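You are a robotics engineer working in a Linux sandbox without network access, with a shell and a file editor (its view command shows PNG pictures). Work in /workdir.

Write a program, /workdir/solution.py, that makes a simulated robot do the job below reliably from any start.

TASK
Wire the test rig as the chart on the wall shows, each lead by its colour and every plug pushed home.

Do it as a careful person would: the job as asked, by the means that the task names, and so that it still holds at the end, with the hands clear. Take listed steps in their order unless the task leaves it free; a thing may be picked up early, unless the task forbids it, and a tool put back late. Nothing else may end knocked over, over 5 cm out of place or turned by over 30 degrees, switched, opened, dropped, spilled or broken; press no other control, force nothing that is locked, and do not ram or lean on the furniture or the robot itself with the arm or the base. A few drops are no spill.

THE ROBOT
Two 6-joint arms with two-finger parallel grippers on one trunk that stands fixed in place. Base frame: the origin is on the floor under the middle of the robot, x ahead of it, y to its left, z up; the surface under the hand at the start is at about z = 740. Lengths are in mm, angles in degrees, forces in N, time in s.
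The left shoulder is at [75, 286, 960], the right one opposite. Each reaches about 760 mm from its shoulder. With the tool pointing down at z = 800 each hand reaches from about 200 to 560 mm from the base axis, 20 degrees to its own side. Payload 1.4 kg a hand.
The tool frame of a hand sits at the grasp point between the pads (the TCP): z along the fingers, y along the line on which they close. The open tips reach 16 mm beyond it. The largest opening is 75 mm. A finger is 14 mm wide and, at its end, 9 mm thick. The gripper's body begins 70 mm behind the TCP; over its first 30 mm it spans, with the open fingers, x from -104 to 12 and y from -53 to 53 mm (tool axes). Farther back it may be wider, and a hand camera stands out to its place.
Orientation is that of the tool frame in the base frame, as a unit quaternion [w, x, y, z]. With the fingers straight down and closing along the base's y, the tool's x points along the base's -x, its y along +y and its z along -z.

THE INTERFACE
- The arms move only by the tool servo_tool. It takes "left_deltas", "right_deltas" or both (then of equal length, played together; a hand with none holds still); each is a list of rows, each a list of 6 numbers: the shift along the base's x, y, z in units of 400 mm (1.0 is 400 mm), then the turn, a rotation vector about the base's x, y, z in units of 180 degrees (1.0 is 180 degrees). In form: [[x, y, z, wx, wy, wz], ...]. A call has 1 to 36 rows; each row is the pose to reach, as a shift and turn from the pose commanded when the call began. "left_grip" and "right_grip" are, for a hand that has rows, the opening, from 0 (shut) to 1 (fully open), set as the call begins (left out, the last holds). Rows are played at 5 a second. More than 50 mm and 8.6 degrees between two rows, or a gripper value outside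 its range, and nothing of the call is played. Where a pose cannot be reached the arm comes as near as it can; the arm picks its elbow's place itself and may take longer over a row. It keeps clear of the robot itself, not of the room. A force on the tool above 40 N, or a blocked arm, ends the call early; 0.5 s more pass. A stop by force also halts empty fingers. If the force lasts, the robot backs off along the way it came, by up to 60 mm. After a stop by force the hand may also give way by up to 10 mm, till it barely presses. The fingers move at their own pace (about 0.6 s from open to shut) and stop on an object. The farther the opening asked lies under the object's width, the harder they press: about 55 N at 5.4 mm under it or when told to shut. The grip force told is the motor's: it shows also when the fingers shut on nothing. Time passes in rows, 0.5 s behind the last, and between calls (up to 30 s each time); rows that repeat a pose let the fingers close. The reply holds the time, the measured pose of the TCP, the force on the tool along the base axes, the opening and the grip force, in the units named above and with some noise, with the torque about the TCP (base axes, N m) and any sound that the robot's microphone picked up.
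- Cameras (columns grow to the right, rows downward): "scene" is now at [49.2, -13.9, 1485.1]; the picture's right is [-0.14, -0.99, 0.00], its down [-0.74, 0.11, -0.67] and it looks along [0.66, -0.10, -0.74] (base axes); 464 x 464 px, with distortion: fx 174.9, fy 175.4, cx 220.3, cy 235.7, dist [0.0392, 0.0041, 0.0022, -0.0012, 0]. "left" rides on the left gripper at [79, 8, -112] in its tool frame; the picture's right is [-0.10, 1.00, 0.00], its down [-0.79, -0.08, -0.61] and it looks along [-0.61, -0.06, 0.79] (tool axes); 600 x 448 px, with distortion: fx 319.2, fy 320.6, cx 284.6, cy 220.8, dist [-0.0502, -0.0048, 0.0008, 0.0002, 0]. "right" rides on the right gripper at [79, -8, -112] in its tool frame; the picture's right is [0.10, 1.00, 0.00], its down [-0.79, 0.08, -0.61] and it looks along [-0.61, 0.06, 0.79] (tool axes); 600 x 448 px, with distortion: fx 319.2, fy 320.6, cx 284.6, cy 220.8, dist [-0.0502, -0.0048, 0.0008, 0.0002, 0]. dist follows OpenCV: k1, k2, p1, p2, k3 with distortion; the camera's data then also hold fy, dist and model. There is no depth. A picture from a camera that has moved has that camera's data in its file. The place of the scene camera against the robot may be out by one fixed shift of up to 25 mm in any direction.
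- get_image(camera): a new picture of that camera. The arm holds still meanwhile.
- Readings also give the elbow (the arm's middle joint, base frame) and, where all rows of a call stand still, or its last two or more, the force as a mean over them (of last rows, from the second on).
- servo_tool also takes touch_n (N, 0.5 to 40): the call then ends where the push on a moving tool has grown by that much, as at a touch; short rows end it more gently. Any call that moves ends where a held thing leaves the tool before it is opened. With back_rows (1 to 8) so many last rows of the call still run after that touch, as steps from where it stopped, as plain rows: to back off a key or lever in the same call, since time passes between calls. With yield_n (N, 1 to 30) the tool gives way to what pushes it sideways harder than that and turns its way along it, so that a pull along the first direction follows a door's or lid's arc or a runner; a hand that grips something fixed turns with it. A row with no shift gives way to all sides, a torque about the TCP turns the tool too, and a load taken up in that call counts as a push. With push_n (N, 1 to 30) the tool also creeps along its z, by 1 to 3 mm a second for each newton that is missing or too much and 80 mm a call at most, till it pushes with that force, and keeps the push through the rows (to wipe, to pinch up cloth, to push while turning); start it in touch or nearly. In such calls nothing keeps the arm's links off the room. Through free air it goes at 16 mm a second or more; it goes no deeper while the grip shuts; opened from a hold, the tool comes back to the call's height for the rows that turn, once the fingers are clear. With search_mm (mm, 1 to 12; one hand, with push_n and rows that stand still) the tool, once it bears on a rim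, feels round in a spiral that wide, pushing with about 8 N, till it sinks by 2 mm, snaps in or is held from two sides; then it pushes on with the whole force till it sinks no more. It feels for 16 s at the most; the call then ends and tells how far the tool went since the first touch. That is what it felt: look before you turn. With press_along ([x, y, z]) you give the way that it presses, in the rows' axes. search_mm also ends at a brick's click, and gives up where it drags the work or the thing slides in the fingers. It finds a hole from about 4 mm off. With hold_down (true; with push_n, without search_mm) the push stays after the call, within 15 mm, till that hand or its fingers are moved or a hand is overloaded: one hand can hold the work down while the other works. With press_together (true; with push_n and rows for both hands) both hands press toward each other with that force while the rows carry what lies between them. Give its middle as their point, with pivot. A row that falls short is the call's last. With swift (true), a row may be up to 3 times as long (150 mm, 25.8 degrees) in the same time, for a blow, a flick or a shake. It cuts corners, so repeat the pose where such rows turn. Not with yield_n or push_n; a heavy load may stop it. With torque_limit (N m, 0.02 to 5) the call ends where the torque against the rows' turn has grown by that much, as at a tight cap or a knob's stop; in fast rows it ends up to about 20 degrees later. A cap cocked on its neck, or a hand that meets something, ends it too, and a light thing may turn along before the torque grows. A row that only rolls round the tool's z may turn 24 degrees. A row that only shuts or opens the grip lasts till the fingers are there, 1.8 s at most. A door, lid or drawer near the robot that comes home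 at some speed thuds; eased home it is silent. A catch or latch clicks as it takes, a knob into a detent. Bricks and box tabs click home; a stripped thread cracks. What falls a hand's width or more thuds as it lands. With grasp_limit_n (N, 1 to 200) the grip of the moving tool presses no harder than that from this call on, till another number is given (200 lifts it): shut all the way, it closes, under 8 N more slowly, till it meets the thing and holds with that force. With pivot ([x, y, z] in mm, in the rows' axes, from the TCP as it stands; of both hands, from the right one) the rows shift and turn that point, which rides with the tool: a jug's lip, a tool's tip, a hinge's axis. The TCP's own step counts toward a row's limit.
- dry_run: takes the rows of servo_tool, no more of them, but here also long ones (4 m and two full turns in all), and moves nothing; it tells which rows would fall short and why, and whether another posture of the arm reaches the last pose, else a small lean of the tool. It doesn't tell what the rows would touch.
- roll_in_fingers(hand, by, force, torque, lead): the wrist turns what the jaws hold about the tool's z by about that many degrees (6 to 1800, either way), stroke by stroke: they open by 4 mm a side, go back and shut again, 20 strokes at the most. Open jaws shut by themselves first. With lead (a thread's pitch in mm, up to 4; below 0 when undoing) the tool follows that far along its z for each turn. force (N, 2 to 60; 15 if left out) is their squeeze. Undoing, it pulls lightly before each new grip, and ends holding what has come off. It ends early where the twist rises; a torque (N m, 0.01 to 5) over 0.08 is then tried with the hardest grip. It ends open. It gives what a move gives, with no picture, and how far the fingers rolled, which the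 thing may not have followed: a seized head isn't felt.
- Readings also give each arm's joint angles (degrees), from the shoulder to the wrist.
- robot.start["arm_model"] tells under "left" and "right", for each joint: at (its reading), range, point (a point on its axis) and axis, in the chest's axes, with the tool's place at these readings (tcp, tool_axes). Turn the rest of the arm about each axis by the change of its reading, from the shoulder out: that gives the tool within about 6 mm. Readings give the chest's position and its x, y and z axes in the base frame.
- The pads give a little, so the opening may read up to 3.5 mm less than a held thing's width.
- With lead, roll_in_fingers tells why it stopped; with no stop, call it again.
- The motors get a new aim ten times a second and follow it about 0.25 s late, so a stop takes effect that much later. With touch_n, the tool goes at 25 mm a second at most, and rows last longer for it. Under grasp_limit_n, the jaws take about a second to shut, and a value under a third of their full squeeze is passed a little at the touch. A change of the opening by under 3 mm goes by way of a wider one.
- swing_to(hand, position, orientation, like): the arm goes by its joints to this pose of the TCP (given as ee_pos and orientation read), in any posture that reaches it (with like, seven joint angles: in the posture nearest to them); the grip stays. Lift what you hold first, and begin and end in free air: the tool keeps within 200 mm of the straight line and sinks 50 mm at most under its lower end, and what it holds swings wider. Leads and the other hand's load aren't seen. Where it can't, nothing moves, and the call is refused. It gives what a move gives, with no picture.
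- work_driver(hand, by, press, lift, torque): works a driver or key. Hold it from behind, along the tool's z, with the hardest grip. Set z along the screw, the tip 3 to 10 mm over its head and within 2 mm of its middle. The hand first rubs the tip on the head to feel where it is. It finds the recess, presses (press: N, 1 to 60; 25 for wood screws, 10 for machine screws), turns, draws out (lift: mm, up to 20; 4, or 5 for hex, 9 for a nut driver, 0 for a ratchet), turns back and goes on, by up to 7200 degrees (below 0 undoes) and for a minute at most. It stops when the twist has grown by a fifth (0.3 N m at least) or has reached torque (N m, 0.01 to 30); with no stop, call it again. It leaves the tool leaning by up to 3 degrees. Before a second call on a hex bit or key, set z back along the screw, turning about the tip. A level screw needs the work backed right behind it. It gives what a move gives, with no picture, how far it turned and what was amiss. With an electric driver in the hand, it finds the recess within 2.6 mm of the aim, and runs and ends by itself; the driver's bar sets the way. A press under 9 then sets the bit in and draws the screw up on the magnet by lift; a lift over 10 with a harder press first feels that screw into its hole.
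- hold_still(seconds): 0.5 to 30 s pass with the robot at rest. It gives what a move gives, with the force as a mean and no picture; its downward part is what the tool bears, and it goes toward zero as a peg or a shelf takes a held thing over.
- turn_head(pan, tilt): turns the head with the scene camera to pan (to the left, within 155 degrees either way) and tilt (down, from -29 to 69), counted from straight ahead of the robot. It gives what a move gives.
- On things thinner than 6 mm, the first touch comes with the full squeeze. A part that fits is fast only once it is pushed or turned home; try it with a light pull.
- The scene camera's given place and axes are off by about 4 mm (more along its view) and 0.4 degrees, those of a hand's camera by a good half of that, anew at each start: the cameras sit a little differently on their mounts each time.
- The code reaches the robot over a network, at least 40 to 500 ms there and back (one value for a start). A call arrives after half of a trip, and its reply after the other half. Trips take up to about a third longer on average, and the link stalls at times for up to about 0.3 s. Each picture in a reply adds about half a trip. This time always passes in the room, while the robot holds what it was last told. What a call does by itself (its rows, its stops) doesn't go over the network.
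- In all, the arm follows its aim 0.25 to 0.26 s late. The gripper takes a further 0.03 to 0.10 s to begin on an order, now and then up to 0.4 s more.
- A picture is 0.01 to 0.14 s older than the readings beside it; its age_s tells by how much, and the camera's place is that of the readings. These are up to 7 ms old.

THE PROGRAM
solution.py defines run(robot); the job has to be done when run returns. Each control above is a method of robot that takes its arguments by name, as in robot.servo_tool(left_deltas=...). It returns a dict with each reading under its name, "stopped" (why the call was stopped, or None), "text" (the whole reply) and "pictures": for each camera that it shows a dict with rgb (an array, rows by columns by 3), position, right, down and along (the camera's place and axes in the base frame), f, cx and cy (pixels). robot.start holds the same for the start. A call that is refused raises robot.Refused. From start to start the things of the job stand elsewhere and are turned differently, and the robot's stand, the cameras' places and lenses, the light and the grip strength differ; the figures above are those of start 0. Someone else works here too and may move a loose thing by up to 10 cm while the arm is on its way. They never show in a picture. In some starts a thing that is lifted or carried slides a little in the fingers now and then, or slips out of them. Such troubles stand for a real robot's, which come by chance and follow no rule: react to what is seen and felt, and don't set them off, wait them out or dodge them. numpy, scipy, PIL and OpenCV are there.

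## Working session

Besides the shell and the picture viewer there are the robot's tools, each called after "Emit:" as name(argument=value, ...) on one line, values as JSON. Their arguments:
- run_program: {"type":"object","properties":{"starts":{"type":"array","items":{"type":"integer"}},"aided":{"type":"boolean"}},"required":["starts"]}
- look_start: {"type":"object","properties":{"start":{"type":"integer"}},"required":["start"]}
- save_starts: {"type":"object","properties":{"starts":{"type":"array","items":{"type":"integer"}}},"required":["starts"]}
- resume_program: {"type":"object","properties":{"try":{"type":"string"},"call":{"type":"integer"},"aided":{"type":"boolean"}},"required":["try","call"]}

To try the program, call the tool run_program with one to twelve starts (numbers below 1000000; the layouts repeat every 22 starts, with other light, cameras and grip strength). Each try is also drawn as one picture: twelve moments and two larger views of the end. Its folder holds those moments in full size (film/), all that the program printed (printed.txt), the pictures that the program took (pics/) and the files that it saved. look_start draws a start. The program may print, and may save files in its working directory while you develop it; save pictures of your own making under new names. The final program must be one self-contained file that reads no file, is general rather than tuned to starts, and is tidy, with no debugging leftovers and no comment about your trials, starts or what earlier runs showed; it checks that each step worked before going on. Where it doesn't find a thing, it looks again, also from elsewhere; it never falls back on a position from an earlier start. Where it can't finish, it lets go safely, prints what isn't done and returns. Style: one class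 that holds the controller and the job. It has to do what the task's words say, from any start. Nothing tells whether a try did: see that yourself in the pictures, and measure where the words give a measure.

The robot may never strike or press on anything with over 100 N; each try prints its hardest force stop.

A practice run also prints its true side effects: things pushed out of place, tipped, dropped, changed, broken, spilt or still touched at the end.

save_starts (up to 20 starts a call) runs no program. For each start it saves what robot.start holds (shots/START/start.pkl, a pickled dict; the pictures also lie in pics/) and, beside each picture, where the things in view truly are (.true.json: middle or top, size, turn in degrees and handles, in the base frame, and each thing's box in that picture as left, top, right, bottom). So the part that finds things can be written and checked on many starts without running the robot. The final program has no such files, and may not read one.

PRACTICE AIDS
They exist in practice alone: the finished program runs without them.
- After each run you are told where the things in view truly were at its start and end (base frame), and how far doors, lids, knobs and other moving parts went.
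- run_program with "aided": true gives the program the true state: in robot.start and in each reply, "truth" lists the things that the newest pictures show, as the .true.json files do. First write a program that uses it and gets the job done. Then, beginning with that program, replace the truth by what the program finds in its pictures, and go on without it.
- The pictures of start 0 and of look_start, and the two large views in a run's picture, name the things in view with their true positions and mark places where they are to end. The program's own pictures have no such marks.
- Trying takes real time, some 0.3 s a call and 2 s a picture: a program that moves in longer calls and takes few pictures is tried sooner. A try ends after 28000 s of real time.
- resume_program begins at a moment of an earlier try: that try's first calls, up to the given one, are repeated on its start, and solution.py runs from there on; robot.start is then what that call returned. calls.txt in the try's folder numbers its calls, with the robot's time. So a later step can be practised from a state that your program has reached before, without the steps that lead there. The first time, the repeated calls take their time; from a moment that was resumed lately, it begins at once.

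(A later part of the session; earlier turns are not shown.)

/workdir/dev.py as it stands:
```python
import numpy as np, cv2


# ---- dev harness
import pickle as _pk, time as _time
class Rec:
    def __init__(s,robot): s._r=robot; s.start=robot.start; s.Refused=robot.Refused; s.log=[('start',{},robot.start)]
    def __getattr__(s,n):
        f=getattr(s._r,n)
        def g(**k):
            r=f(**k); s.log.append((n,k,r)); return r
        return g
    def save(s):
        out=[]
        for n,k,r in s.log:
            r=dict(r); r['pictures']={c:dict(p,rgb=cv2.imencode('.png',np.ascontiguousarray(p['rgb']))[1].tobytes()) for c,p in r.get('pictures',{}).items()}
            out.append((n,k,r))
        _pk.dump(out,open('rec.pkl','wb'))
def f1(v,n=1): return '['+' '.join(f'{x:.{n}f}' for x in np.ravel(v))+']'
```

```bash
cd /workdir && ls && wc -l part1.py part2.py dev.py job*.py off.py && cat part1.py
```

```text
an1.py
an2.py
armfit.py
ba.py
ba2.py
ba3.py
base.py
col.py
dev.py
fcal.py
fing.py
job1.py
job2.py
job3.py
job4.py
kin.py
mos.py
off.py
part1.py
part2.py
pics
runs
shots
solution.py
start0
t1.py
t2.py
t3.py
t4.py
t5.py
t6.py
tmp
tools.py
  754 part1.py
   24 part2.py
   19 dev.py
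   20 job1.py
   64 job2.py
   24 job3.py
   27 job4.py
   37 off.py
  969 total
"""Wire the test rig as its wall chart shows.

All planning is done in the rig's frame: the origin is the middle socket of
the hub, x points into the rig, y to the left and z up (mm and degrees).
The hand cameras measure the rig, the plugs and the fingers by fitting edge
models, and these fits keep a model of the arms' reading errors up to date.
"""
import itertools
from types import SimpleNamespace

import cv2
import numpy as np
from scipy.spatial.transform import Rotation

SIDE = {"left": 1, "right": -1}

# The rig, from left to right as on the chart: name, y and kind of each socket.
PORTS = [("POWER", 120.0, "barrel"), ("A", 80.0, "square"), ("B", 40.0, "square"),
         ("C", 0.0, "square"), ("D", -40.0, "square"), ("USB", -80.0, "usb"),
         ("SOUND", -120.0, "jack")]
DEVICES = [("BATTERY", 372.0, "barrel"), ("JOYSTICK", 290.3, "square"),
           ("SONAR", 208.5, "square"), ("SERVO", -208.5, "square"),
           ("CAMERA", -290.3, "usb"), ("SPEAKER", -372.0, "jack")]
HUB_FACE = (147.4, -33.4, 31.7)       # half width, lower edge, upper edge
DEVICE_FACE = (34.4, -34.7, 32.1)
RIG_DEPTH = 69.8
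MAT_Z = -43.0

# Plugs. A plug's frame sits in the middle of its body, with x toward the tip.
KINDS = {"square": SimpleNamespace(hole=(12.4, 8.9), tip=13.0, width=17.0, round=False),
         "usb": SimpleNamespace(hole=(12.8, 5.3), tip=9.0, width=17.0, round=False),
         "barrel": SimpleNamespace(hole=(6.1, 6.1), tip=10.0, width=13.0, round=True),
         "jack": SimpleNamespace(hole=(4.1, 4.1), tip=14.0, width=13.0, round=True)}
HALF_LENGTH = 13.0
HALF_HEIGHT = 6.5
SLEEVE = 10.0

# Colours as log(red / green) and log(blue / green), counted from the mat's.
TINTS = {"red": (1.6, -0.07), "yellow": (0.45, -1.8), "green": (-0.92, -0.65),
         "blue": (-0.54, 1.04), "purple": (0.72, 1.15), "white": (0.18, 0.17)}

# The outline of a finger in the tool frame, y counted from its inner face.
FINGER_BACK = [(6.0, 2.9, 13.2), (6.7, 7.6, -14.8), (7.5, 19.4, -44.8)]
FINGER_FRONT = [(-6.0, 0.0, 12.8), (-23.5, 0.7, -4.6), (-45.0, 2.6, -25.2)]
FINGER_END = [(6.0, 0.7, 14.7), (6.0, 1.8, 14.7)]
HEEL = np.array([6.0, 0.0, 14.7])     # the lowest point of a leaning hand
LEAN = 45.0                           # keeps the flared fingers off the rig
FULL_OPENING = 75.0

# The arms: joints that move, their stiffness (N m / rad), and how far (degrees)
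# a command has to lead each of them to overcome its friction.
JOINTS = [0, 1, 3, 4, 5, 6]
STIFFNESS = np.array([80.0, 80.0, 80.0, 10.0, 10.0, 10.0])
FRICTION = np.array([0.24, 0.65, 0.5, 0.25, 0.38, 0.25])


class Trouble(Exception):
    """A step did not work out."""


def pose(shift=(0, 0, 0), turn=(0, 0, 0)):
    """The 4x4 pose with this position and rotation vector."""
    result = np.eye(4)
    result[:3, :3] = Rotation.from_rotvec(np.asarray(turn, float), degrees=True).as_matrix()
    result[:3, 3] = shift
    return result


def tool_pose(position, yaw=0.0, lean=0.0):
    """A hand that points down, leans its fingers ahead and is turned by yaw."""
    return pose(position, (0, 0, yaw)) @ pose(turn=(0, 180 - lean, 0))


def difference(to, start):
    """The shift and rotation vector that lead from one pose to another."""
    turn = Rotation.from_matrix(to[:3, :3] @ start[:3, :3].T).as_rotvec(degrees=True)
    return np.r_[to[:3, 3] - start[:3, 3], turn]


def carry(frame, points):
    """Points given in a frame, expressed in that frame's parent."""
    return np.asarray(points, float) @ frame[:3, :3].T + frame[:3, 3]


def rigid(axes, position):
    """The pose nearest to these slightly noisy axes (columns)."""
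    left, _, right = np.linalg.svd(axes)
    result = pose(position)
    result[:3, :3] = left @ right
    return result


def edge(start, end, count, bright=(0, 0, 0)):
    """Samples of a straight edge: point, direction, and its brighter side if known."""
    start, end = np.asarray(start, float), np.asarray(end, float)
    points = start + np.outer((np.arange(count) + 0.5) / count, end - start)
    along = (end - start) / np.linalg.norm(end - start)
    return np.hstack([points, np.tile(np.r_[along, bright], (count, 1))])


def ramp(value, low, high):
    """0 at low and beyond, 1 at high and beyond."""
    return np.clip((value - low) / (high - low), 0.0, 1.0)


def heading(frame):
    """The direction of a frame's x axis, seen from above."""
    return np.degrees(np.arctan2(frame[1, 0], frame[0, 0]))


inverse = np.linalg.inv


class RigWiring:
    """The controller and the job."""

    def __init__(self, robot):
        self.robot = robot
        self.reply = robot.start
        # The robot's base in the rig's frame (x, y, z, yaw), then for each arm the
        # lasting and the passing part of its joints' reading errors.
        self.state = np.zeros(28)
        self.doubt = np.diag(np.r_[[25.0, 25.0, 6.0, 3.0],
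                                   np.tile([1.5, 1.5, 1.5, 2.0, 2.0, 2.5] + [0.25] * 6, 2)] ** 2)
        self.arms = {hand: self.make_arm(hand, 4 + 12 * i) for i, hand in enumerate(SIDE)}
        self.rig_edges = self.make_rig_edges()
        self.plugged = {}
        self.loose = {}

    # ------------------------------------------------------------ kinematics

    def make_arm(self, hand, first):
        start = self.robot.start
        model = start["arm_model"][hand]
        chest = rigid(np.array(start["chest axes"], float).T, start["chest position"])
        axes = np.array(model["axis"], float)[JOINTS] @ chest[:3, :3].T
        at = np.array(model["at"], float)[JOINTS]
        arm = SimpleNamespace(
            hand=hand, at=at, q=at, aim=at, seen_at=at,
            limits=np.array(model["range"], float)[JOINTS].T,
            points=carry(chest, np.array(model["point"])[JOINTS]),
            axes=axes / np.linalg.norm(axes, axis=1, keepdims=True),
            tool=chest @ rigid(np.array(model["tool_axes"], float).T, model["tcp"]),
            lasting=slice(first, first + 6), passing=slice(first + 6, first + 12),
            sag=np.zeros(6),
            opening=start[hand + "_grip_width"], held=None)
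        arm.command = arm.tool
        arm.told_mount = inverse(self.read_tool(hand)) @ self.read_camera(start["pictures"][hand])
        arm.mount = arm.told_mount
        return arm

    def read_tool(self, hand):
        w, x, y, z = self.reply[hand + "_orientation"]
        return rigid(Rotation.from_quat([x, y, z, w]).as_matrix(), self.reply[hand + "_ee_pos"])

    @staticmethod
    def read_camera(picture):
        axes = np.array([picture["right"], picture["down"], picture["along"]], float).T
        return rigid(axes, picture["position"])

    @staticmethod
    def forward(arm, q):
        """The tool's pose in the base frame, and its change per degree of each joint."""
        turns = Rotation.from_rotvec(arm.axes * (q - arm.at)[:, None], degrees=True).as_matrix()
        turn, shift, axes, points = np.eye(3), np.zeros(3), [], []
        for step, axis, point in zip(turns, arm.axes, arm.points):
            axes.append(turn @ axis)
            points.append(turn @ point + shift)
            shift = shift + turn @ (point - step @ point)
            turn = turn @ step
        tool = np.eye(4)
        tool[:3, :3], tool[:3, 3] = turn, shift
        tool = tool @ arm.tool
        sweep = np.radians(np.cross(axes, tool[:3, 3] - np.array(points)))
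        return tool, np.vstack([sweep.T, np.transpose(axes)])

    def solve(self, arm, goal, q, margin=0.0):
        """Joint angles near q for a pose in the base frame, and by how much they miss it."""
        weight = np.array([1, 1, 1, 3, 3, 3.0])
        low, high = arm.limits[0] + margin, arm.limits[1] - margin
        for _ in range(30):
            tool, jacobian = self.forward(arm, q)
            miss = difference(goal, tool) * weight
            if np.linalg.norm(miss) < 0.02:
                break
            jacobian = jacobian * weight[:, None]
            step = np.linalg.solve(jacobian.T @ jacobian + 0.02 * np.eye(6), jacobian.T @ miss)
            q = np.clip(q + step * min(1.0, 20.0 / np.abs(step).max()), low, high)
        return q, np.linalg.norm(miss)

    def base(self):
        return pose(self.state[:3], (0, 0, self.state[3]))

    def offset(self, arm):
        return self.state[arm.lasting] + self.state[arm.passing]

    def tool(self, arm):
        """Where the tool truly is, in the rig's frame."""
        return self.base() @ self.forward(arm, arm.q + self.offset(arm))[0]

    def posture(self, arm, goal, margin=4.0):
        """The joint readings at which the tool is truly at the goal; None if out of reach."""
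        goal = inverse(self.base()) @ goal
        dx, dy = goal[:2, 3] - arm.points[0, :2]
        bearing = np.degrees(np.arctan2(dy, dx))
        yaw = np.degrees(np.arctan2(-goal[0, 1], goal[1, 1]))
        twist = (yaw - bearing + 180) % 360 - 180
        guess = np.array([bearing * arm.axes[0, 2], 30, 100, 30, 90,
                          np.clip(twist, -110, 110) * SIDE[arm.hand]])
        q, miss = self.solve(arm, goal, guess, margin)
        return q - self.offset(arm) if miss < 0.5 else None

    def sensitivity(self, arm):
        """How the tool's true pose depends on the state."""
        base = self.base()
        tool, jacobian = self.forward(arm, arm.q + self.offset(arm))
        result = np.zeros((6, len(self.state)))
        result[:3, :3] = np.eye(3)
        result[:3, 3] = np.radians(np.cross([0, 0, 1], base[:3, :3] @ tool[:3, 3]))
        result[5, 3] = 1.0
        jacobian = np.kron(np.eye(2), base[:3, :3]) @ jacobian
        result[:, arm.lasting] = result[:, arm.passing] = jacobian
        return result

    def age_errors(self, arm):
        """The passing errors fade as the arm moves on from where they were measured."""
        keep = np.ones(len(self.state))
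        keep[arm.passing] = 0.9 * np.exp(-np.linalg.norm(arm.q - arm.seen_at) / 60.0)
        self.state *= keep
        self.doubt = self.doubt * np.outer(keep, keep) + np.diag(0.25 ** 2 * (1 - keep ** 2))
        arm.seen_at = arm.q

    def learn(self, sensitivity, change, doubt_after):
        """Take a measured correction of some function of the state into the state."""
        before = sensitivity @ self.doubt @ sensitivity.T
        gain = self.doubt @ sensitivity.T @ inverse(before)
        self.state += gain @ change
        self.doubt -= gain @ (before - doubt_after) @ gain.T
        self.doubt = (self.doubt + self.doubt.T) / 2

    # ---------------------------------------------------------------- motion

    def play(self, arm, aims, opening=None):
        """Command a series of joint angles, one row each."""
        poses, last = [], arm.aim
        for aim in aims:
            span = difference(self.forward(arm, aim)[0], self.forward(arm, last)[0])
            count = int(max(np.linalg.norm(span[:3]) / 44, np.linalg.norm(span[3:]) / 7.5)) + 1
            poses += [self.forward(arm, last + (aim - last) * (i + 1) / count)[0]
                      for i in range(count)]
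            last = aim
        for first in range(0, len(poses), 36):
            part = poses[first:first + 36]
            rows = [(difference(p, arm.command) / np.repeat([400.0, 180.0], 3)).tolist()
                    for p in part]
            call = {arm.hand + "_deltas": rows}
            if opening is not None and first == 0:
                call[arm.hand + "_grip"] = opening / FULL_OPENING
            self.reply = self.robot.servo_tool(**call)
            arm.command, arm.aim = part[-1], last
            self.take_readings(arm)
            if self.reply["stopped"]:
                self.regain(arm)
                raise Trouble("the arm was stopped: %s" % self.reply["stopped"])

    def take_readings(self, arm):
        angles = np.array(self.reply[arm.hand + "_joint angles"], float)[JOINTS]
        arm.q = self.solve(arm, self.read_tool(arm.hand), angles)[0]
        arm.opening = self.reply[arm.hand + "_grip_width"]

    def regain(self, arm):
        """After a stop the robot is commanded to where it stands."""
        arm.command, arm.aim = self.read_tool(arm.hand), arm.q

    def path(self, arm, start, end, speed):
        """Joint angles that ease the tool along a straight line between two postures."""
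        first, last = self.forward(arm, start)[0], self.forward(arm, end)[0]
        span = difference(last, first)
        seconds = max(np.linalg.norm(span[:3]) / speed, np.abs(end - start).max() / (speed / 5))
        count = int(5 * seconds) + 2
        result = []
        for t in np.arange(1, count + 1) / count:
            share = t * t * (3 - 2 * t)
            q = start + (end - start) * share
            goal = self.forward(arm, q)[0]
            goal[:3, 3] = first[:3, 3] + span[:3] * share
            straight, miss = self.solve(arm, goal, q, 2.0)
            result.append(straight if miss < 1 and np.abs(straight - q).max() < 30 else q)
        return result

    def drive(self, arm, postures, speed=150.0, opening=None, rest=2):
        """Go through these postures, leading each joint by just its friction."""
        aims, start, lead = [], arm.q, arm.aim - arm.q - arm.sag
        for end in postures:
            way = np.sign(end - start) * (np.abs(end - start) > 0.08)
            lead = np.where(way == 0, np.clip(lead, -FRICTION, FRICTION), way * FRICTION)
            aims += [q + lead + arm.sag for q in self.path(arm, start, end, speed)]
            far, start = np.abs(end - start) > 1.0, end
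        self.play(arm, aims + aims[-1:] * rest, opening)
        arm.sag += 0.2 * far * np.clip(postures[-1] - arm.q, -0.4, 0.4)

    def go(self, arm, *goals, speed=150.0, opening=None):
        """Move the tool through free air along these poses."""
        postures = [self.posture(arm, goal) for goal in goals]
        if any(q is None for q in postures):
            raise Trouble("a pose is out of reach")
        self.drive(arm, postures, speed, opening)

    def leverage(self, arm, q, point):
        """Joint deflections (degrees) per N and per N m, taken at a point in the rig's frame."""
        base = self.base()
        tool, jacobian = self.forward(arm, q)
        sweep, axes = base[:3, :3] @ np.degrees(jacobian[:3]), base[:3, :3] @ jacobian[3:]
        sweep = sweep + np.cross(axes.T, point - carry(base, tool[:3, 3])).T
        return np.degrees(np.vstack([sweep / 1000, axes]) / STIFFNESS).T

    def press(self, arm, goal, force, point, rows=4):
        """Aim at a pose and exert a force (N) at a point by straining the soft joints."""
        q = self.solve(arm, inverse(self.base()) @ goal, arm.q + self.offset(arm))[0]
< truncated lines 364-538 >
...iew.free

    # ------------------------------------------------------- finding the rig

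    @staticmethod
    def make_rig_edges():
        edges = []
        for _, y, kind in PORTS + DEVICES:
            w, h = np.array(KINDS[kind].hole) / 2
            if KINDS[kind].round:
                for angle in np.radians(np.arange(0, 360, 30)):
                    c, s = np.cos(angle), np.sin(angle)
                    edges.append([[0, y + w * c, w * s, 0, -s, c, 0, c, s]])
                continue
            for sign in (1, -1):
                edges.append(edge((0, y - w + 1, sign * h), (0, y + w - 1, sign * h), 5, (0, 0, sign)))
                edges.append(edge((0, y + sign * w, 1 - h), (0, y + sign * w, h - 1), 4, (0, sign, 0)))
        for y, (w, low, high) in [(0.0, HUB_FACE)] + [(y, DEVICE_FACE) for _, y, _ in DEVICES]:
            count = int(w / 4)
            edges.append(edge((0, y - w + 4, high), (0, y + w - 4, high), count, (0, 0, 1)))
            edges.append(edge((0, y - w + 4, low), (0, y + w - 4, low), count, (0, 0, -1 if y else 1)))
            for sign in (1, -1):
                edges.append(edge((1, y + sign * w, low + 4), (1, y + sign * w, high - 4), 6))
        w, _, high = HUB_FACE
        edges.append(edge((RIG_DEPTH, 5 - w, high + 1), (RIG_DEPTH, w - 5, high + 1), 30, (-1, 0, 0)))
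        return np.vstack(edges)

    def match_rig(self, view):
        """Match the colours of the boxes' tops. Gives the score and where the rig seems to be."""
        tint = self.tints(view)
        white = ramp(tint[..., 2], 0.1, 0.5) * ramp(np.linalg.norm(tint[..., :2] - 0.18, axis=2), 0.3, 0.15)
        dark = ramp(tint[..., 2], -0.15, -0.5)
        layers = np.dstack([white, self.likeness(view, "blue"), self.likeness(view, "red"), dark])
        x, y = np.meshgrid(np.arange(-240, 320, 3.0), np.arange(-750, 750, 3.0))
        grid, row = np.dstack([x, y, np.full_like(x, HUB_FACE[2])]), (x > -12) & (x < RIG_DEPTH)
        boxes = {name: row & (np.abs(y - at) < DEVICE_FACE[0]) for name, at, _ in DEVICES}
        rest = boxes["BATTERY"] | boxes["JOYSTICK"] | boxes["CAMERA"] | boxes["SPEAKER"]
        parts = (row & (np.abs(y) < HUB_FACE[0]), boxes["SONAR"], boxes["SERVO"], rest)
        near = [cv2.dilate(part.astype(np.uint8), np.ones((11, 11), np.uint8)) for part in parts]
        template = np.dstack([2.0 * part - around for part, around in zip(parts, near)]) * (1, 2, 2, 0.4)
        rows, columns = np.nonzero(np.any(template, axis=2))
        corner = rows.min(), columns.min()
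        template = template[corner[0]:rows.max() + 1, corner[1]:columns.max() + 1].astype(np.float32)
        best = (-np.inf, None)
        for yaw in np.arange(-15, 15.1, 1.5):
            turn = pose(turn=(0, 0, yaw))
            flat = self.sample(layers.astype(np.float32), self.pixels(view, carry(turn, grid)))
            _, score, _, at = cv2.minMaxLoc(cv2.matchTemplate(flat, template, cv2.TM_CCORR))
            if score > best[0]:
                best = (score, turn @ pose(grid[at[::-1]] - grid[corner]))
        return best[0] / template[template > 0].sum(), best[1]

    def find_rig_from_head(self):
        """Place the robot roughly in the rig's frame."""
        for pan, tilt in ((0, 55), (-10, 45), (12, 50)):
            self.robot.turn_head(pan=pan, tilt=tilt)
            picture = self.robot.get_image(camera="scene")["pictures"]["scene"]
            score, rig = self.match_rig(self.make_view(picture, self.base() @ self.read_camera(picture)))
            if score > 0.3:
                self.state[:4] = difference(inverse(rig) @ self.base(), np.eye(4))[[0, 1, 2, 5]]
                return
        raise Trouble("the rig was not found")

    def spot_sockets(self, view):
        """The hub's sockets as a row of dark spots: their places in the rig and their pixels."""
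        grey = view.soft.mean(2)
        dark = 1 - grey / cv2.morphologyEx(grey, cv2.MORPH_CLOSE, np.ones((21, 21), np.uint8))
        _, labels, sizes, spots = cv2.connectedComponentsWithStats(((dark > 0.25) * view.free).astype(np.uint8))
        depth = np.bincount(labels.ravel(), dark.ravel()) / sizes[:, 4]
        solid = sizes[:, 4] / (sizes[:, 2] * sizes[:, 3])
        at = self.on_plane(view, spots, 0, 0.0)[:, 1:]
        keep = (solid > 0.5) & (sizes[:, 4] > 3) & (sizes[:, 4] < 400) & (np.abs(at) < (220, 90)).all(1)
        spots, at, worth = spots[keep], at[keep], (depth * solid)[keep]
        ys = np.array([y for _, y, _ in PORTS])
        best = (0.0, [], [])
        for a, d in itertools.permutations(at, 2):
            if 96 < a[0] - d[0] < 144 and abs(a[1] - d[1]) < 30:
                row = d + np.outer((ys - ys[4]) / (ys[1] - ys[4]), a - d)
                gaps = np.linalg.norm(row[:, None] - at, axis=2)
                hit, nearest = gaps.min(1) < 2.5 + np.abs(ys - 20) / 40, gaps.argmin(1)
                if hit.sum() >= 6 and worth[nearest[hit]].sum() > best[0]:
                    best = (worth[nearest[hit]].sum(), np.outer(ys[hit], (0, 1, 0)), spots[nearest[hit]])
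        return best[1:]

    def find_rig_from_hand(self, arm, view):
        """A wide search for the rig in a hand's picture, for an arm whose errors are unknown."""
        sockets, spots = self.spot_sockets(view)
        if len(spots) == 0:
            return False
        before = self.state.copy()
        for _ in range(4):
            tool, sensitivity = self.tool(arm), self.sensitivity(arm)

            def sockets_at(change):
                moved = pose(tool[:3, 3] + change[:3], change[3:]) @ pose(-tool[:3, 3]) @ tool
                return self.project(view, carry(inverse(moved @ arm.mount), sockets)).ravel()

            now = sockets_at(np.zeros(6))
            jacobian = np.transpose([sockets_at(0.1 * step) - now for step in np.eye(6)]) * 10 @ sensitivity
            miss = spots.ravel() - now + jacobian @ (self.state - before)
            spread = jacobian @ self.doubt @ jacobian.T + 0.25 * np.eye(len(now))
            self.state = before + self.doubt @ jacobian.T @ np.linalg.solve(spread, miss)
        view.camera = self.tool(arm) @ arm.mount
        if self.track_rig(arm, view, (3, 5, 6, 4, 3, 2, 2)):
            return True
        self.state = before
        return False

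    def track_rig(self, arm, view, reaches=(6, 4, 2, 2)):
        """Measure the rig in a hand's picture and correct the model of the arm by it."""
        clear = SimpleNamespace(**vars(view))
        clear.free = view.free.copy()
        plugs = [(self.home(socket), socket[2]) for socket in self.plugged]
        if arm.held:
            plugs.append((self.tool(arm) @ arm.held.place, arm.held.kind))
        for place, kind in plugs:
            self.fill(clear.free, self.pixels(view, carry(place, self.plug_bounds(kind))), 0)
        place = inverse(view.camera)
        sensitivity = self.sensitivity(arm)
        fit = self.fit(clear, place, lambda _: self.rig_edges, place @ pose(self.tool(arm)[:3, 3]),
                       sensitivity @ self.doubt @ sensitivity.T, reaches)
        view.rig = fit
        if fit.count < 30 or fit.share < 0.5:
            return False
        self.learn(sensitivity, -fit.change, fit.doubt)
        view.camera = self.tool(arm) @ arm.mount
        return True

    def calibrate_mount(self, arm, view):
        """Find how the camera sits on its hand, from the outline of the open fingers."""
        edges = []
        for sign in (1, -1):
            for line, outward, count in ((FINGER_BACK, (0, sign, 0), 12), (FINGER_END, (0, 0, 1), 4),
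                                         (FINGER_FRONT, (0, -sign, 0), 8)):
                line = (np.array(line) + (0, arm.opening / 2, 0)) * (1, sign, 1)
                edges += [edge(a, b, count, outward) for a, b in zip(line, line[1:])]
        view.free[:] = 1
        fit = self.fit(view, inverse(arm.told_mount), lambda _: np.vstack(edges), np.eye(4),
                       np.diag(np.repeat([3.0, 0.25], 3) ** 2), (14, 10, 6, 3, 2), 0.5)
        if fit.share > 0.7:
            arm.mount = inverse(fit.place)
        return fit.share > 0.7

    # ----------------------------------------------------- finding the plugs

    @staticmethod
    def home(socket, gap=0.0):
        """The pose of a plug in this socket, or drawn out of it by gap."""
        return pose((-HALF_LENGTH - gap, socket[1], 0))

    @staticmethod
    def section(kind, grow=0.0):
        """The corners (y, z) of the cross-section of a plug's body."""
        if KINDS[kind].round:
            angles = np.radians(np.arange(0, 360, 15))
            return (HALF_HEIGHT + grow) * np.c_[np.cos(angles), np.sin(angles)]
        half = np.array([KINDS[kind].width / 2, HALF_HEIGHT]) + grow - 0.25
        return half * [(1, -1), (1, 1), (-1, 1), (-1, -1)]

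    def plug_body(self, kind, grow=0.0):
        return np.array([(sign * (HALF_LENGTH + grow), y, z)
                         for sign in (1, -1) for y, z in self.section(kind, grow)])

    @staticmethod
    def plug_sleeve(grow=0.0):
        angles = np.radians(np.arange(0, 360, 30))
        return np.array([(x, (r + grow) * np.cos(a), (r + grow) * np.sin(a)) for a in angles
                         for x, r in ((-HALF_LENGTH, 4.0), (-HALF_LENGTH - SLEEVE - grow, 2.6))])

    def plug_bounds(self, kind):
        return np.vstack([self.plug_body(kind, 1.5), self.plug_sleeve(1.5)])

    def plug_edges(self, view, kind, place):
        """The edges of a plug's body that a camera sees when the plug has this pose."""
        eye, corners, length = inverse(place)[:3, 3], self.section(kind), HALF_LENGTH - 0.25
        following = np.roll(corners, -1, 0)
        facing = ((eye[1:] - corners) * (following - corners)[:, ::-1] * (1, -1)).sum(1) > 0
        smooth, edges = KINDS[kind].round, []
        for i, (a, b) in enumerate(zip(corners, following)):
            if (facing[i] != facing[i - 1]) or (facing[i] and not smooth):
                edges.append(edge((1 - length, *a), (length - 1, *a), 8))
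            inset = 0.0 if smooth else 0.08 * (b - a)
            for x in (length, -length):
                if facing[i] or eye[0] / x > 1:
                    edges.append(edge((x, *(a + inset)), (x, *(b - inset)), 1 if smooth else 8))
        edges = np.vstack(edges)
        if eye[0] > 0:
            return edges
        sleeve = cv2.convexHull(self.project(view, carry(place, self.plug_sleeve(0.7))).astype(np.float32))
        pixels = self.project(view, carry(place, edges[:, :3])).tolist()
        return edges[[cv2.pointPolygonTest(sleeve, pixel, False) < 0 for pixel in pixels]]

    def match_plug(self, view, likeness, kind, places, slack):
        """Which of these poses (camera's frame), shifted across the view, fits a colour's patch."""
        best = (-1.0, None)
        padded = cv2.copyMakeBorder(likeness.astype(np.float32), *[300] * 4, cv2.BORDER_CONSTANT)
        for place in places:
            scale = view.lens[0, 0] / place[2, 3]
            tail = [(x - HALF_LENGTH - SLEEVE, y, z) for x, y, z in itertools.product((0, -5), (-2, 2), (-2, 2))]
            tip = list(itertools.product((HALF_LENGTH, HALF_LENGTH + 9), (-6, 6), (-3, 3)))
            shapes = [self.project(view, carry(place, points)) + 300 for points in (
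                self.plug_body(kind), self.plug_sleeve(), tail, self.plug_body(kind, 4.0),
                self.plug_sleeve(4.0), tip)]
            low = np.vstack(shapes).min(0).astype(int)
            size = np.vstack(shapes).max(0).astype(int) - low + 2
            masks = [np.zeros(size[::-1], np.float32) for _ in shapes]
            for mask, shape in zip(masks, shapes):
                self.fill(mask, shape - low)
            body, sleeve, tail, around, around_sleeve, tip = masks
            inside = np.maximum.reduce([body, sleeve, tail])
            outside = np.maximum(around, around_sleeve) * (1 - inside) * (1 - tip)
            stem = inside - body
            template = (body / body.sum() * 0.8 + stem / max(stem.sum(), 1) * 0.2 - outside / outside.sum())
            room = int(slack * scale) + 1
            (left, top), (right, bottom) = low - room, low + size + room
            if min(left, top) < 0 or right > padded.shape[1] or bottom > padded.shape[0]:
                continue
            scores = cv2.matchTemplate(padded[top:bottom, left:right], template, cv2.TM_CCORR)
            _, score, _, at = cv2.minMaxLoc(scores)
            if score > best[0]:
                best = (score, pose(np.r_[(np.array(at) - room) / scale, 0]) @ place)
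        return best

    def lying_plug(self, view, likeness, kind, point, yaws, spread):
        """The plug on the mat with one of these yaws, about spread from this point, if any."""
        places = [inverse(view.camera) @ pose(point, (0, 0, yaw)) for yaw in yaws]
        score, place = self.match_plug(view, likeness, kind, places, 6.0 + spread)
        if score < 0.5:
            return None
        place, eye, doubt = view.camera @ place, view.camera[:3, 3], np.array([spread, spread, 2.0])
        ray = (place[:3, 3] - eye) / doubt
        place[:3, 3] = eye + ray * doubt * ((point - eye) / doubt @ ray) / (ray @ ray)
        place = inverse(view.camera) @ place
        fit = self.fit(view, place, lambda p: self.plug_edges(view, kind, p), place,
                       np.diag(np.r_[doubt, 1.0, 1.0, 6.0] ** 2), (4, 3, 2, 2), 0.7)
        place = view.camera @ fit.place
        return SimpleNamespace(place=pose(place[:3, 3], (0, 0, heading(place))),
                               score=score + 0.3 * fit.share, fit=fit)

    def spot_plugs(self, view, colour, kind):
        """The plugs of one colour that lie on the mat in this picture, best first."""
        likeness = self.likeness(view, colour)
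        for socket in self.plugged:
            self.fill(likeness, self.pixels(view, carry(self.home(socket), self.plug_bounds(socket[2]))), 0)
        thick = cv2.distanceTransform((likeness > 0.5).astype(np.uint8), cv2.DIST_L2, 5)
        rows, columns = np.nonzero((thick > 2) & (thick >= cv2.dilate(thick, np.ones((9, 9), np.uint8))))
        if len(rows) == 0:
            return []
        points = self.on_plane(view, np.c_[columns, rows], 2, MAT_Z + HALF_HEIGHT)
        radius = thick[rows, columns] * carry(inverse(view.camera), points)[:, 2] / view.lens[0, 0]
        on_mat = (points[:, 0] < -14) & (points[:, 0] > -480) & (np.abs(points[:, 1]) < 530)
        found, tried = [], []
        for i in np.argsort(-radius):
            if not (on_mat[i] and 4.0 < radius[i] < 14) or len(tried) > 5 \
                    or any(np.linalg.norm(points[i] - other) < 12 for other in tried):
                continue
            tried.append(points[i])
            plug = self.lying_plug(view, likeness, kind, points[i], range(0, 360, 12), 5.0)
            if plug and all(np.linalg.norm(plug.place[:3, 3] - other.place[:3, 3]) > 12 for other in found):
                found.append(plug)
        return sorted(found, key=lambda plug: -plug.score)
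```

```bash
cd /workdir && cat part2.py dev.py job2.py off.py
```

```text
    # ------------------------------------------------------------- handling

    @staticmethod
    def grasp_pose(plug, height=0.0):
        hand = tool_pose((0, 0, 0), heading(plug), LEAN)
        hand[:3, 3] = np.r_[carry(plug, (-10.0, 0, 0))[:2], MAT_Z + height] - hand[:3, :3] @ HEEL
        return hand

    def measure_held(self, arm, view):
        held = arm.held
        place = inverse(arm.mount) @ held.place
        fit = self.fit(view, place, lambda p: self.plug_edges(view, held.kind, p), place,
                       np.diag(np.array([1.0, 0.02, 1.0, 0.02, 2.0, 0.02]) ** 2), (6, 4, 3, 2, 2), 0.7)
        held.fit = fit
        if fit.share > 0.5:
            held.place = arm.mount @ fit.place
        return fit.share > 0.5

    @staticmethod
    def between_jaws(place):
        """The nearest pose (tool's frame) that shut jaws allow a plug."""
        pitch = np.degrees(np.arctan2(-place[2, 0], place[0, 0]))
        return pose(place[:3, 3] * (1, 0, 1), (0, pitch, 0))
import numpy as np, cv2


# ---- dev harness
import pickle as _pk, time as _time
class Rec:
    def __init__(s,robot): s._r=robot; s.start=robot.start; s.Refused=robot.Refused; s.log=[('start',{},robot.start)]
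    def __getattr__(s,n):
        f=getattr(s._r,n)
        def g(**k):
            r=f(**k); s.log.append((n,k,r)); return r
        return g
    def save(s):
        out=[]
        for n,k,r in s.log:
            r=dict(r); r['pictures']={c:dict(p,rgb=cv2.imencode('.png',np.ascontiguousarray(p['rgb']))[1].tobytes()) for c,p in r.get('pictures',{}).items()}
            out.append((n,k,r))
        _pk.dump(out,open('rec.pkl','wb'))
def f1(v,n=1): return '['+' '.join(f'{x:.{n}f}' for x in np.ravel(v))+']'

KIND=dict(red='barrel',blue='square',yellow='square',green='square',white='usb',purple='jack')
SOCK={s[0]:s for s in PORTS+DEVICES}
def run(robot):
    rec=Rec(robot); w=RigWiring(rec)
    try:
        w.state[:4]=(-530,80,-778,0)
        for a in w.arms.values(): w.park(a)
        w.find_rig_from_head()
        colour='blue'; socket=SOCK['SONAR']; kind=socket[2]; s=int(np.sign(socket[1])); h_='left' if s>0 else 'right'; a=w.arms[h_]
        w.go(a,tool_pose((-220,170*s,150),0,0),speed=200.); v=w.look(a); w.calibrate_mount(a,v)
        w.go(a,tool_pose((-150,40*s,150),0,40),speed=200.,opening=0); v=w.look(a); print('rig',w.find_rig_from_hand(a,v))
        w.go(a,tool_pose((-250,280*s,160),0,0),speed=200.); v=w.look(a); w.track_rig(a,v)
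        plug=max(w.spot_plugs(v,colour,kind),key=lambda p:p.place[1,3]*s).place
        w.go(a,w.grasp_pose(plug,120),opening=32)
        for h in (50,15,0):
            g=w.grasp_pose(plug,h+plug[2,3]-MAT_Z-HALF_HEIGHT); w.go(a,g,speed=60.)
            v=w.look(a)
            p=w.lying_plug(v,w.likeness(v,colour),kind,plug[:3,3],heading(plug)+np.arange(-12,13,6),5 if h>30 else 2)
            plug=p.place; print('   plug',f1(difference(plug,np.eye(4))),round(p.score,2),round(p.fit.share,2),'heel',f1(carry(inverse(plug)@w.tool(a),HEEL)))
        w.grip(a,0,7); print('width',a.opening,w.reply[h_+'_finger_force'])
        a.held=SimpleNamespace(kind=kind,place=w.between_jaws(inverse(w.tool(a))@plug)); p0=a.held.place
        def meas():
            v=w.look(a); t=w.track_rig(a,v); m=w.measure_held(a,v)
            print('   track',t,round(v.rig.share,2),v.rig.count,f1(v.rig.change),'held',m,round(a.held.fit.share,2),f1(difference(inverse(p0)@a.held.place,np.eye(4))),'w',a.opening)
        def tipat(): 
            P=w.tool(a)@a.held.place; return np.r_[carry(P,(HALF_LENGTH+tip,0,0))-(0,socket[1],0),difference(P,np.eye(4))[3:]]
        meas()
        w.go(a,pose((0,0,70))@w.tool(a),speed=80.); meas()
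        tip=KINDS[kind].tip
        for gap in (60,25):
            w.go(a,w.home(socket,gap+tip)@inverse(a.held.place),speed=100. if gap>30 else 40.); meas()
        S=np.array([0,socket[1],0])
        def tr():
            v=w.look(a); t=[(x['centre'],x['yaw'],x['tilt']) for x in rec.log[-1][2].get('truth',[]) if colour+' plug' in str(x)]; print('      truth',t)
        H=inverse(a.held.place)
        def push(F,O=np.eye(4)):
            w.press(a,O@w.home(socket,max(0,tip-tipat()[0]-np.sign(F)))@H,np.array([F,0,0.]),S); print('  F',F,f1(tipat()),'effort',f1(w.effort(a,S)),w.reply[h_+'_ft_force'],f1(a.aim-a.q)); tr()
        O=pose((0,7,0))
        w.go(a,O@w.home(socket,2+tip)@H,speed=30.); print(f1(tipat())); tr()
        w.go(a,O@w.home(socket,tip-3)@H,speed=30.); print(f1(tipat())); tr()
        for F in (2,4,0): push(F,O)
        w.go(a,w.home(socket,20+tip)@H,speed=40.)
        w.go(a,w.home(socket,1+tip)@H,speed=30.); v=w.look(a); w.track_rig(a,v)
        w.go(a,w.home(socket,tip-4)@H,speed=20.); print(f1(tipat())); tr()
        try:
            for F in (2,4,6,8,10,12,14,16,18): push(F)
        except Trouble as e: print(e)
        push(0)
        w.grip(a,26,5); a.held=None; w.plugged[socket]=colour; tr()
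        w.go(a,pose((-10,0,30))@w.tool(a),speed=60.)
        w.go(a,tool_pose((-60,socket[1],90),0,20))
        w.go(a,tool_pose((-20,socket[1],90),0,0),opening=40); tr()
        w.go(a,tool_pose((-60,socket[1],90),0,0)); w.go(a,tool_pose((-60,socket[1]+40*s,60),-60*s,0)); tr()
        w.go(a,tool_pose((-200,200,100),0,35),opening=30)
        for lean in (35,45,48,51,54):
            T=tool_pose((0,0,0),0,lean); T[:3,3]=np.array((-50,440,MAT_Z+30))-T[:3,:3]@HEEL
            w.go(a,T); w.go(a,pose((0,0,-35))@T,speed=30.); T=w.tool(a); print(lean,'heel',f1(carry(T,HEEL)),'lean',f1(np.degrees(np.arctan2(T[0,2],-T[2,2]))),f1(w.effort(a,T[:3,3])),f1(a.aim-a.q))
        w.go(a,tool_pose((-200,200,150),0,20))
        for yaw,lean,y,z in ((0,45,150,755),(-90,45,0,755),(0,0,150,755),(0,0,150,950),(90,20,350,755),(0,45,0,820)):
            rows=[(difference(tool_pose((x,y,z),yaw,lean),a.command)/np.repeat([400,180],3)).tolist() for x in range(340,120,-20)]
            print(yaw,lean,y,z,rec.dry_run(left_deltas=rows)['text'][:600])
    except Trouble as e: print('TROUBLE',e)
    finally: rec.save()
import pickle, numpy as np, cv2, importlib, sys
np.set_printoptions(precision=2,suppress=True,linewidth=170)
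class Fake:
    class Refused(Exception): pass
    def __init__(s,start): s.start=start
def start(n): return pickle.load(open(f'/workdir/shots/{n}/start.pkl','rb'))
def rec(run):
    L=pickle.load(open(f'/workdir/runs/{run}/rec.pkl','rb'))
    for n,k,r in L:
        for p in r.get('pictures',{}).values():
            p['rgb']=cv2.imdecode(np.frombuffer(p['rgb'],np.uint8),1)
    return L
class Replay:
    """answers picture requests from a record, in order"""
    class Refused(Exception): pass
    def __init__(s,run):
        s.L=rec(run); s.start=s.L[0][2]; s.i=0
        s.pics=[i for i,(n,k,r) in enumerate(s.L) if n=='get_image']; s.k=0
    def turn_head(s,**k): pass
    def get_image(s,camera):
        i=s.pics[s.k]; s.k+=1; s.i=i
        assert s.L[i][1]['camera']==camera,(s.L[i][1],camera)
        return s.L[i][2]
    def sync(s,w,k=None):
        if k is not None: s.k=k
        i=s.pics[s.k]; c=s.L[i][1]['camera']
        for j in range(i,-1,-1):
            if 'left_ee_pos' in s.L[j][2]: w.reply=s.L[j][2]; break
        for a in w.arms.values(): w.take_readings(a)
        return w.arms.get(c)
def bgr(view,g=0.7): return np.ascontiguousarray((255*(view.rgb/255)**g).astype(np.uint8)[:,:,::-1])
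def draw(w,view,pts=None,scale=2,flip=True,col=(0,255,255),im=None):
    if im is None: im=cv2.resize(bgr(view),None,fx=scale,fy=scale,interpolation=cv2.INTER_CUBIC)
    if pts is None: pts=w.rig_edges[:,:3]
    for u,v in w.pixels(view,pts):
        if abs(u)<2000 and abs(v)<2000: cv2.circle(im,(int((u+.5)*scale*8),int((v+.5)*scale*8)),6,col,-1,cv2.LINE_AA,3)
    return np.ascontiguousarray(im[::-1,::-1]) if flip else im
```

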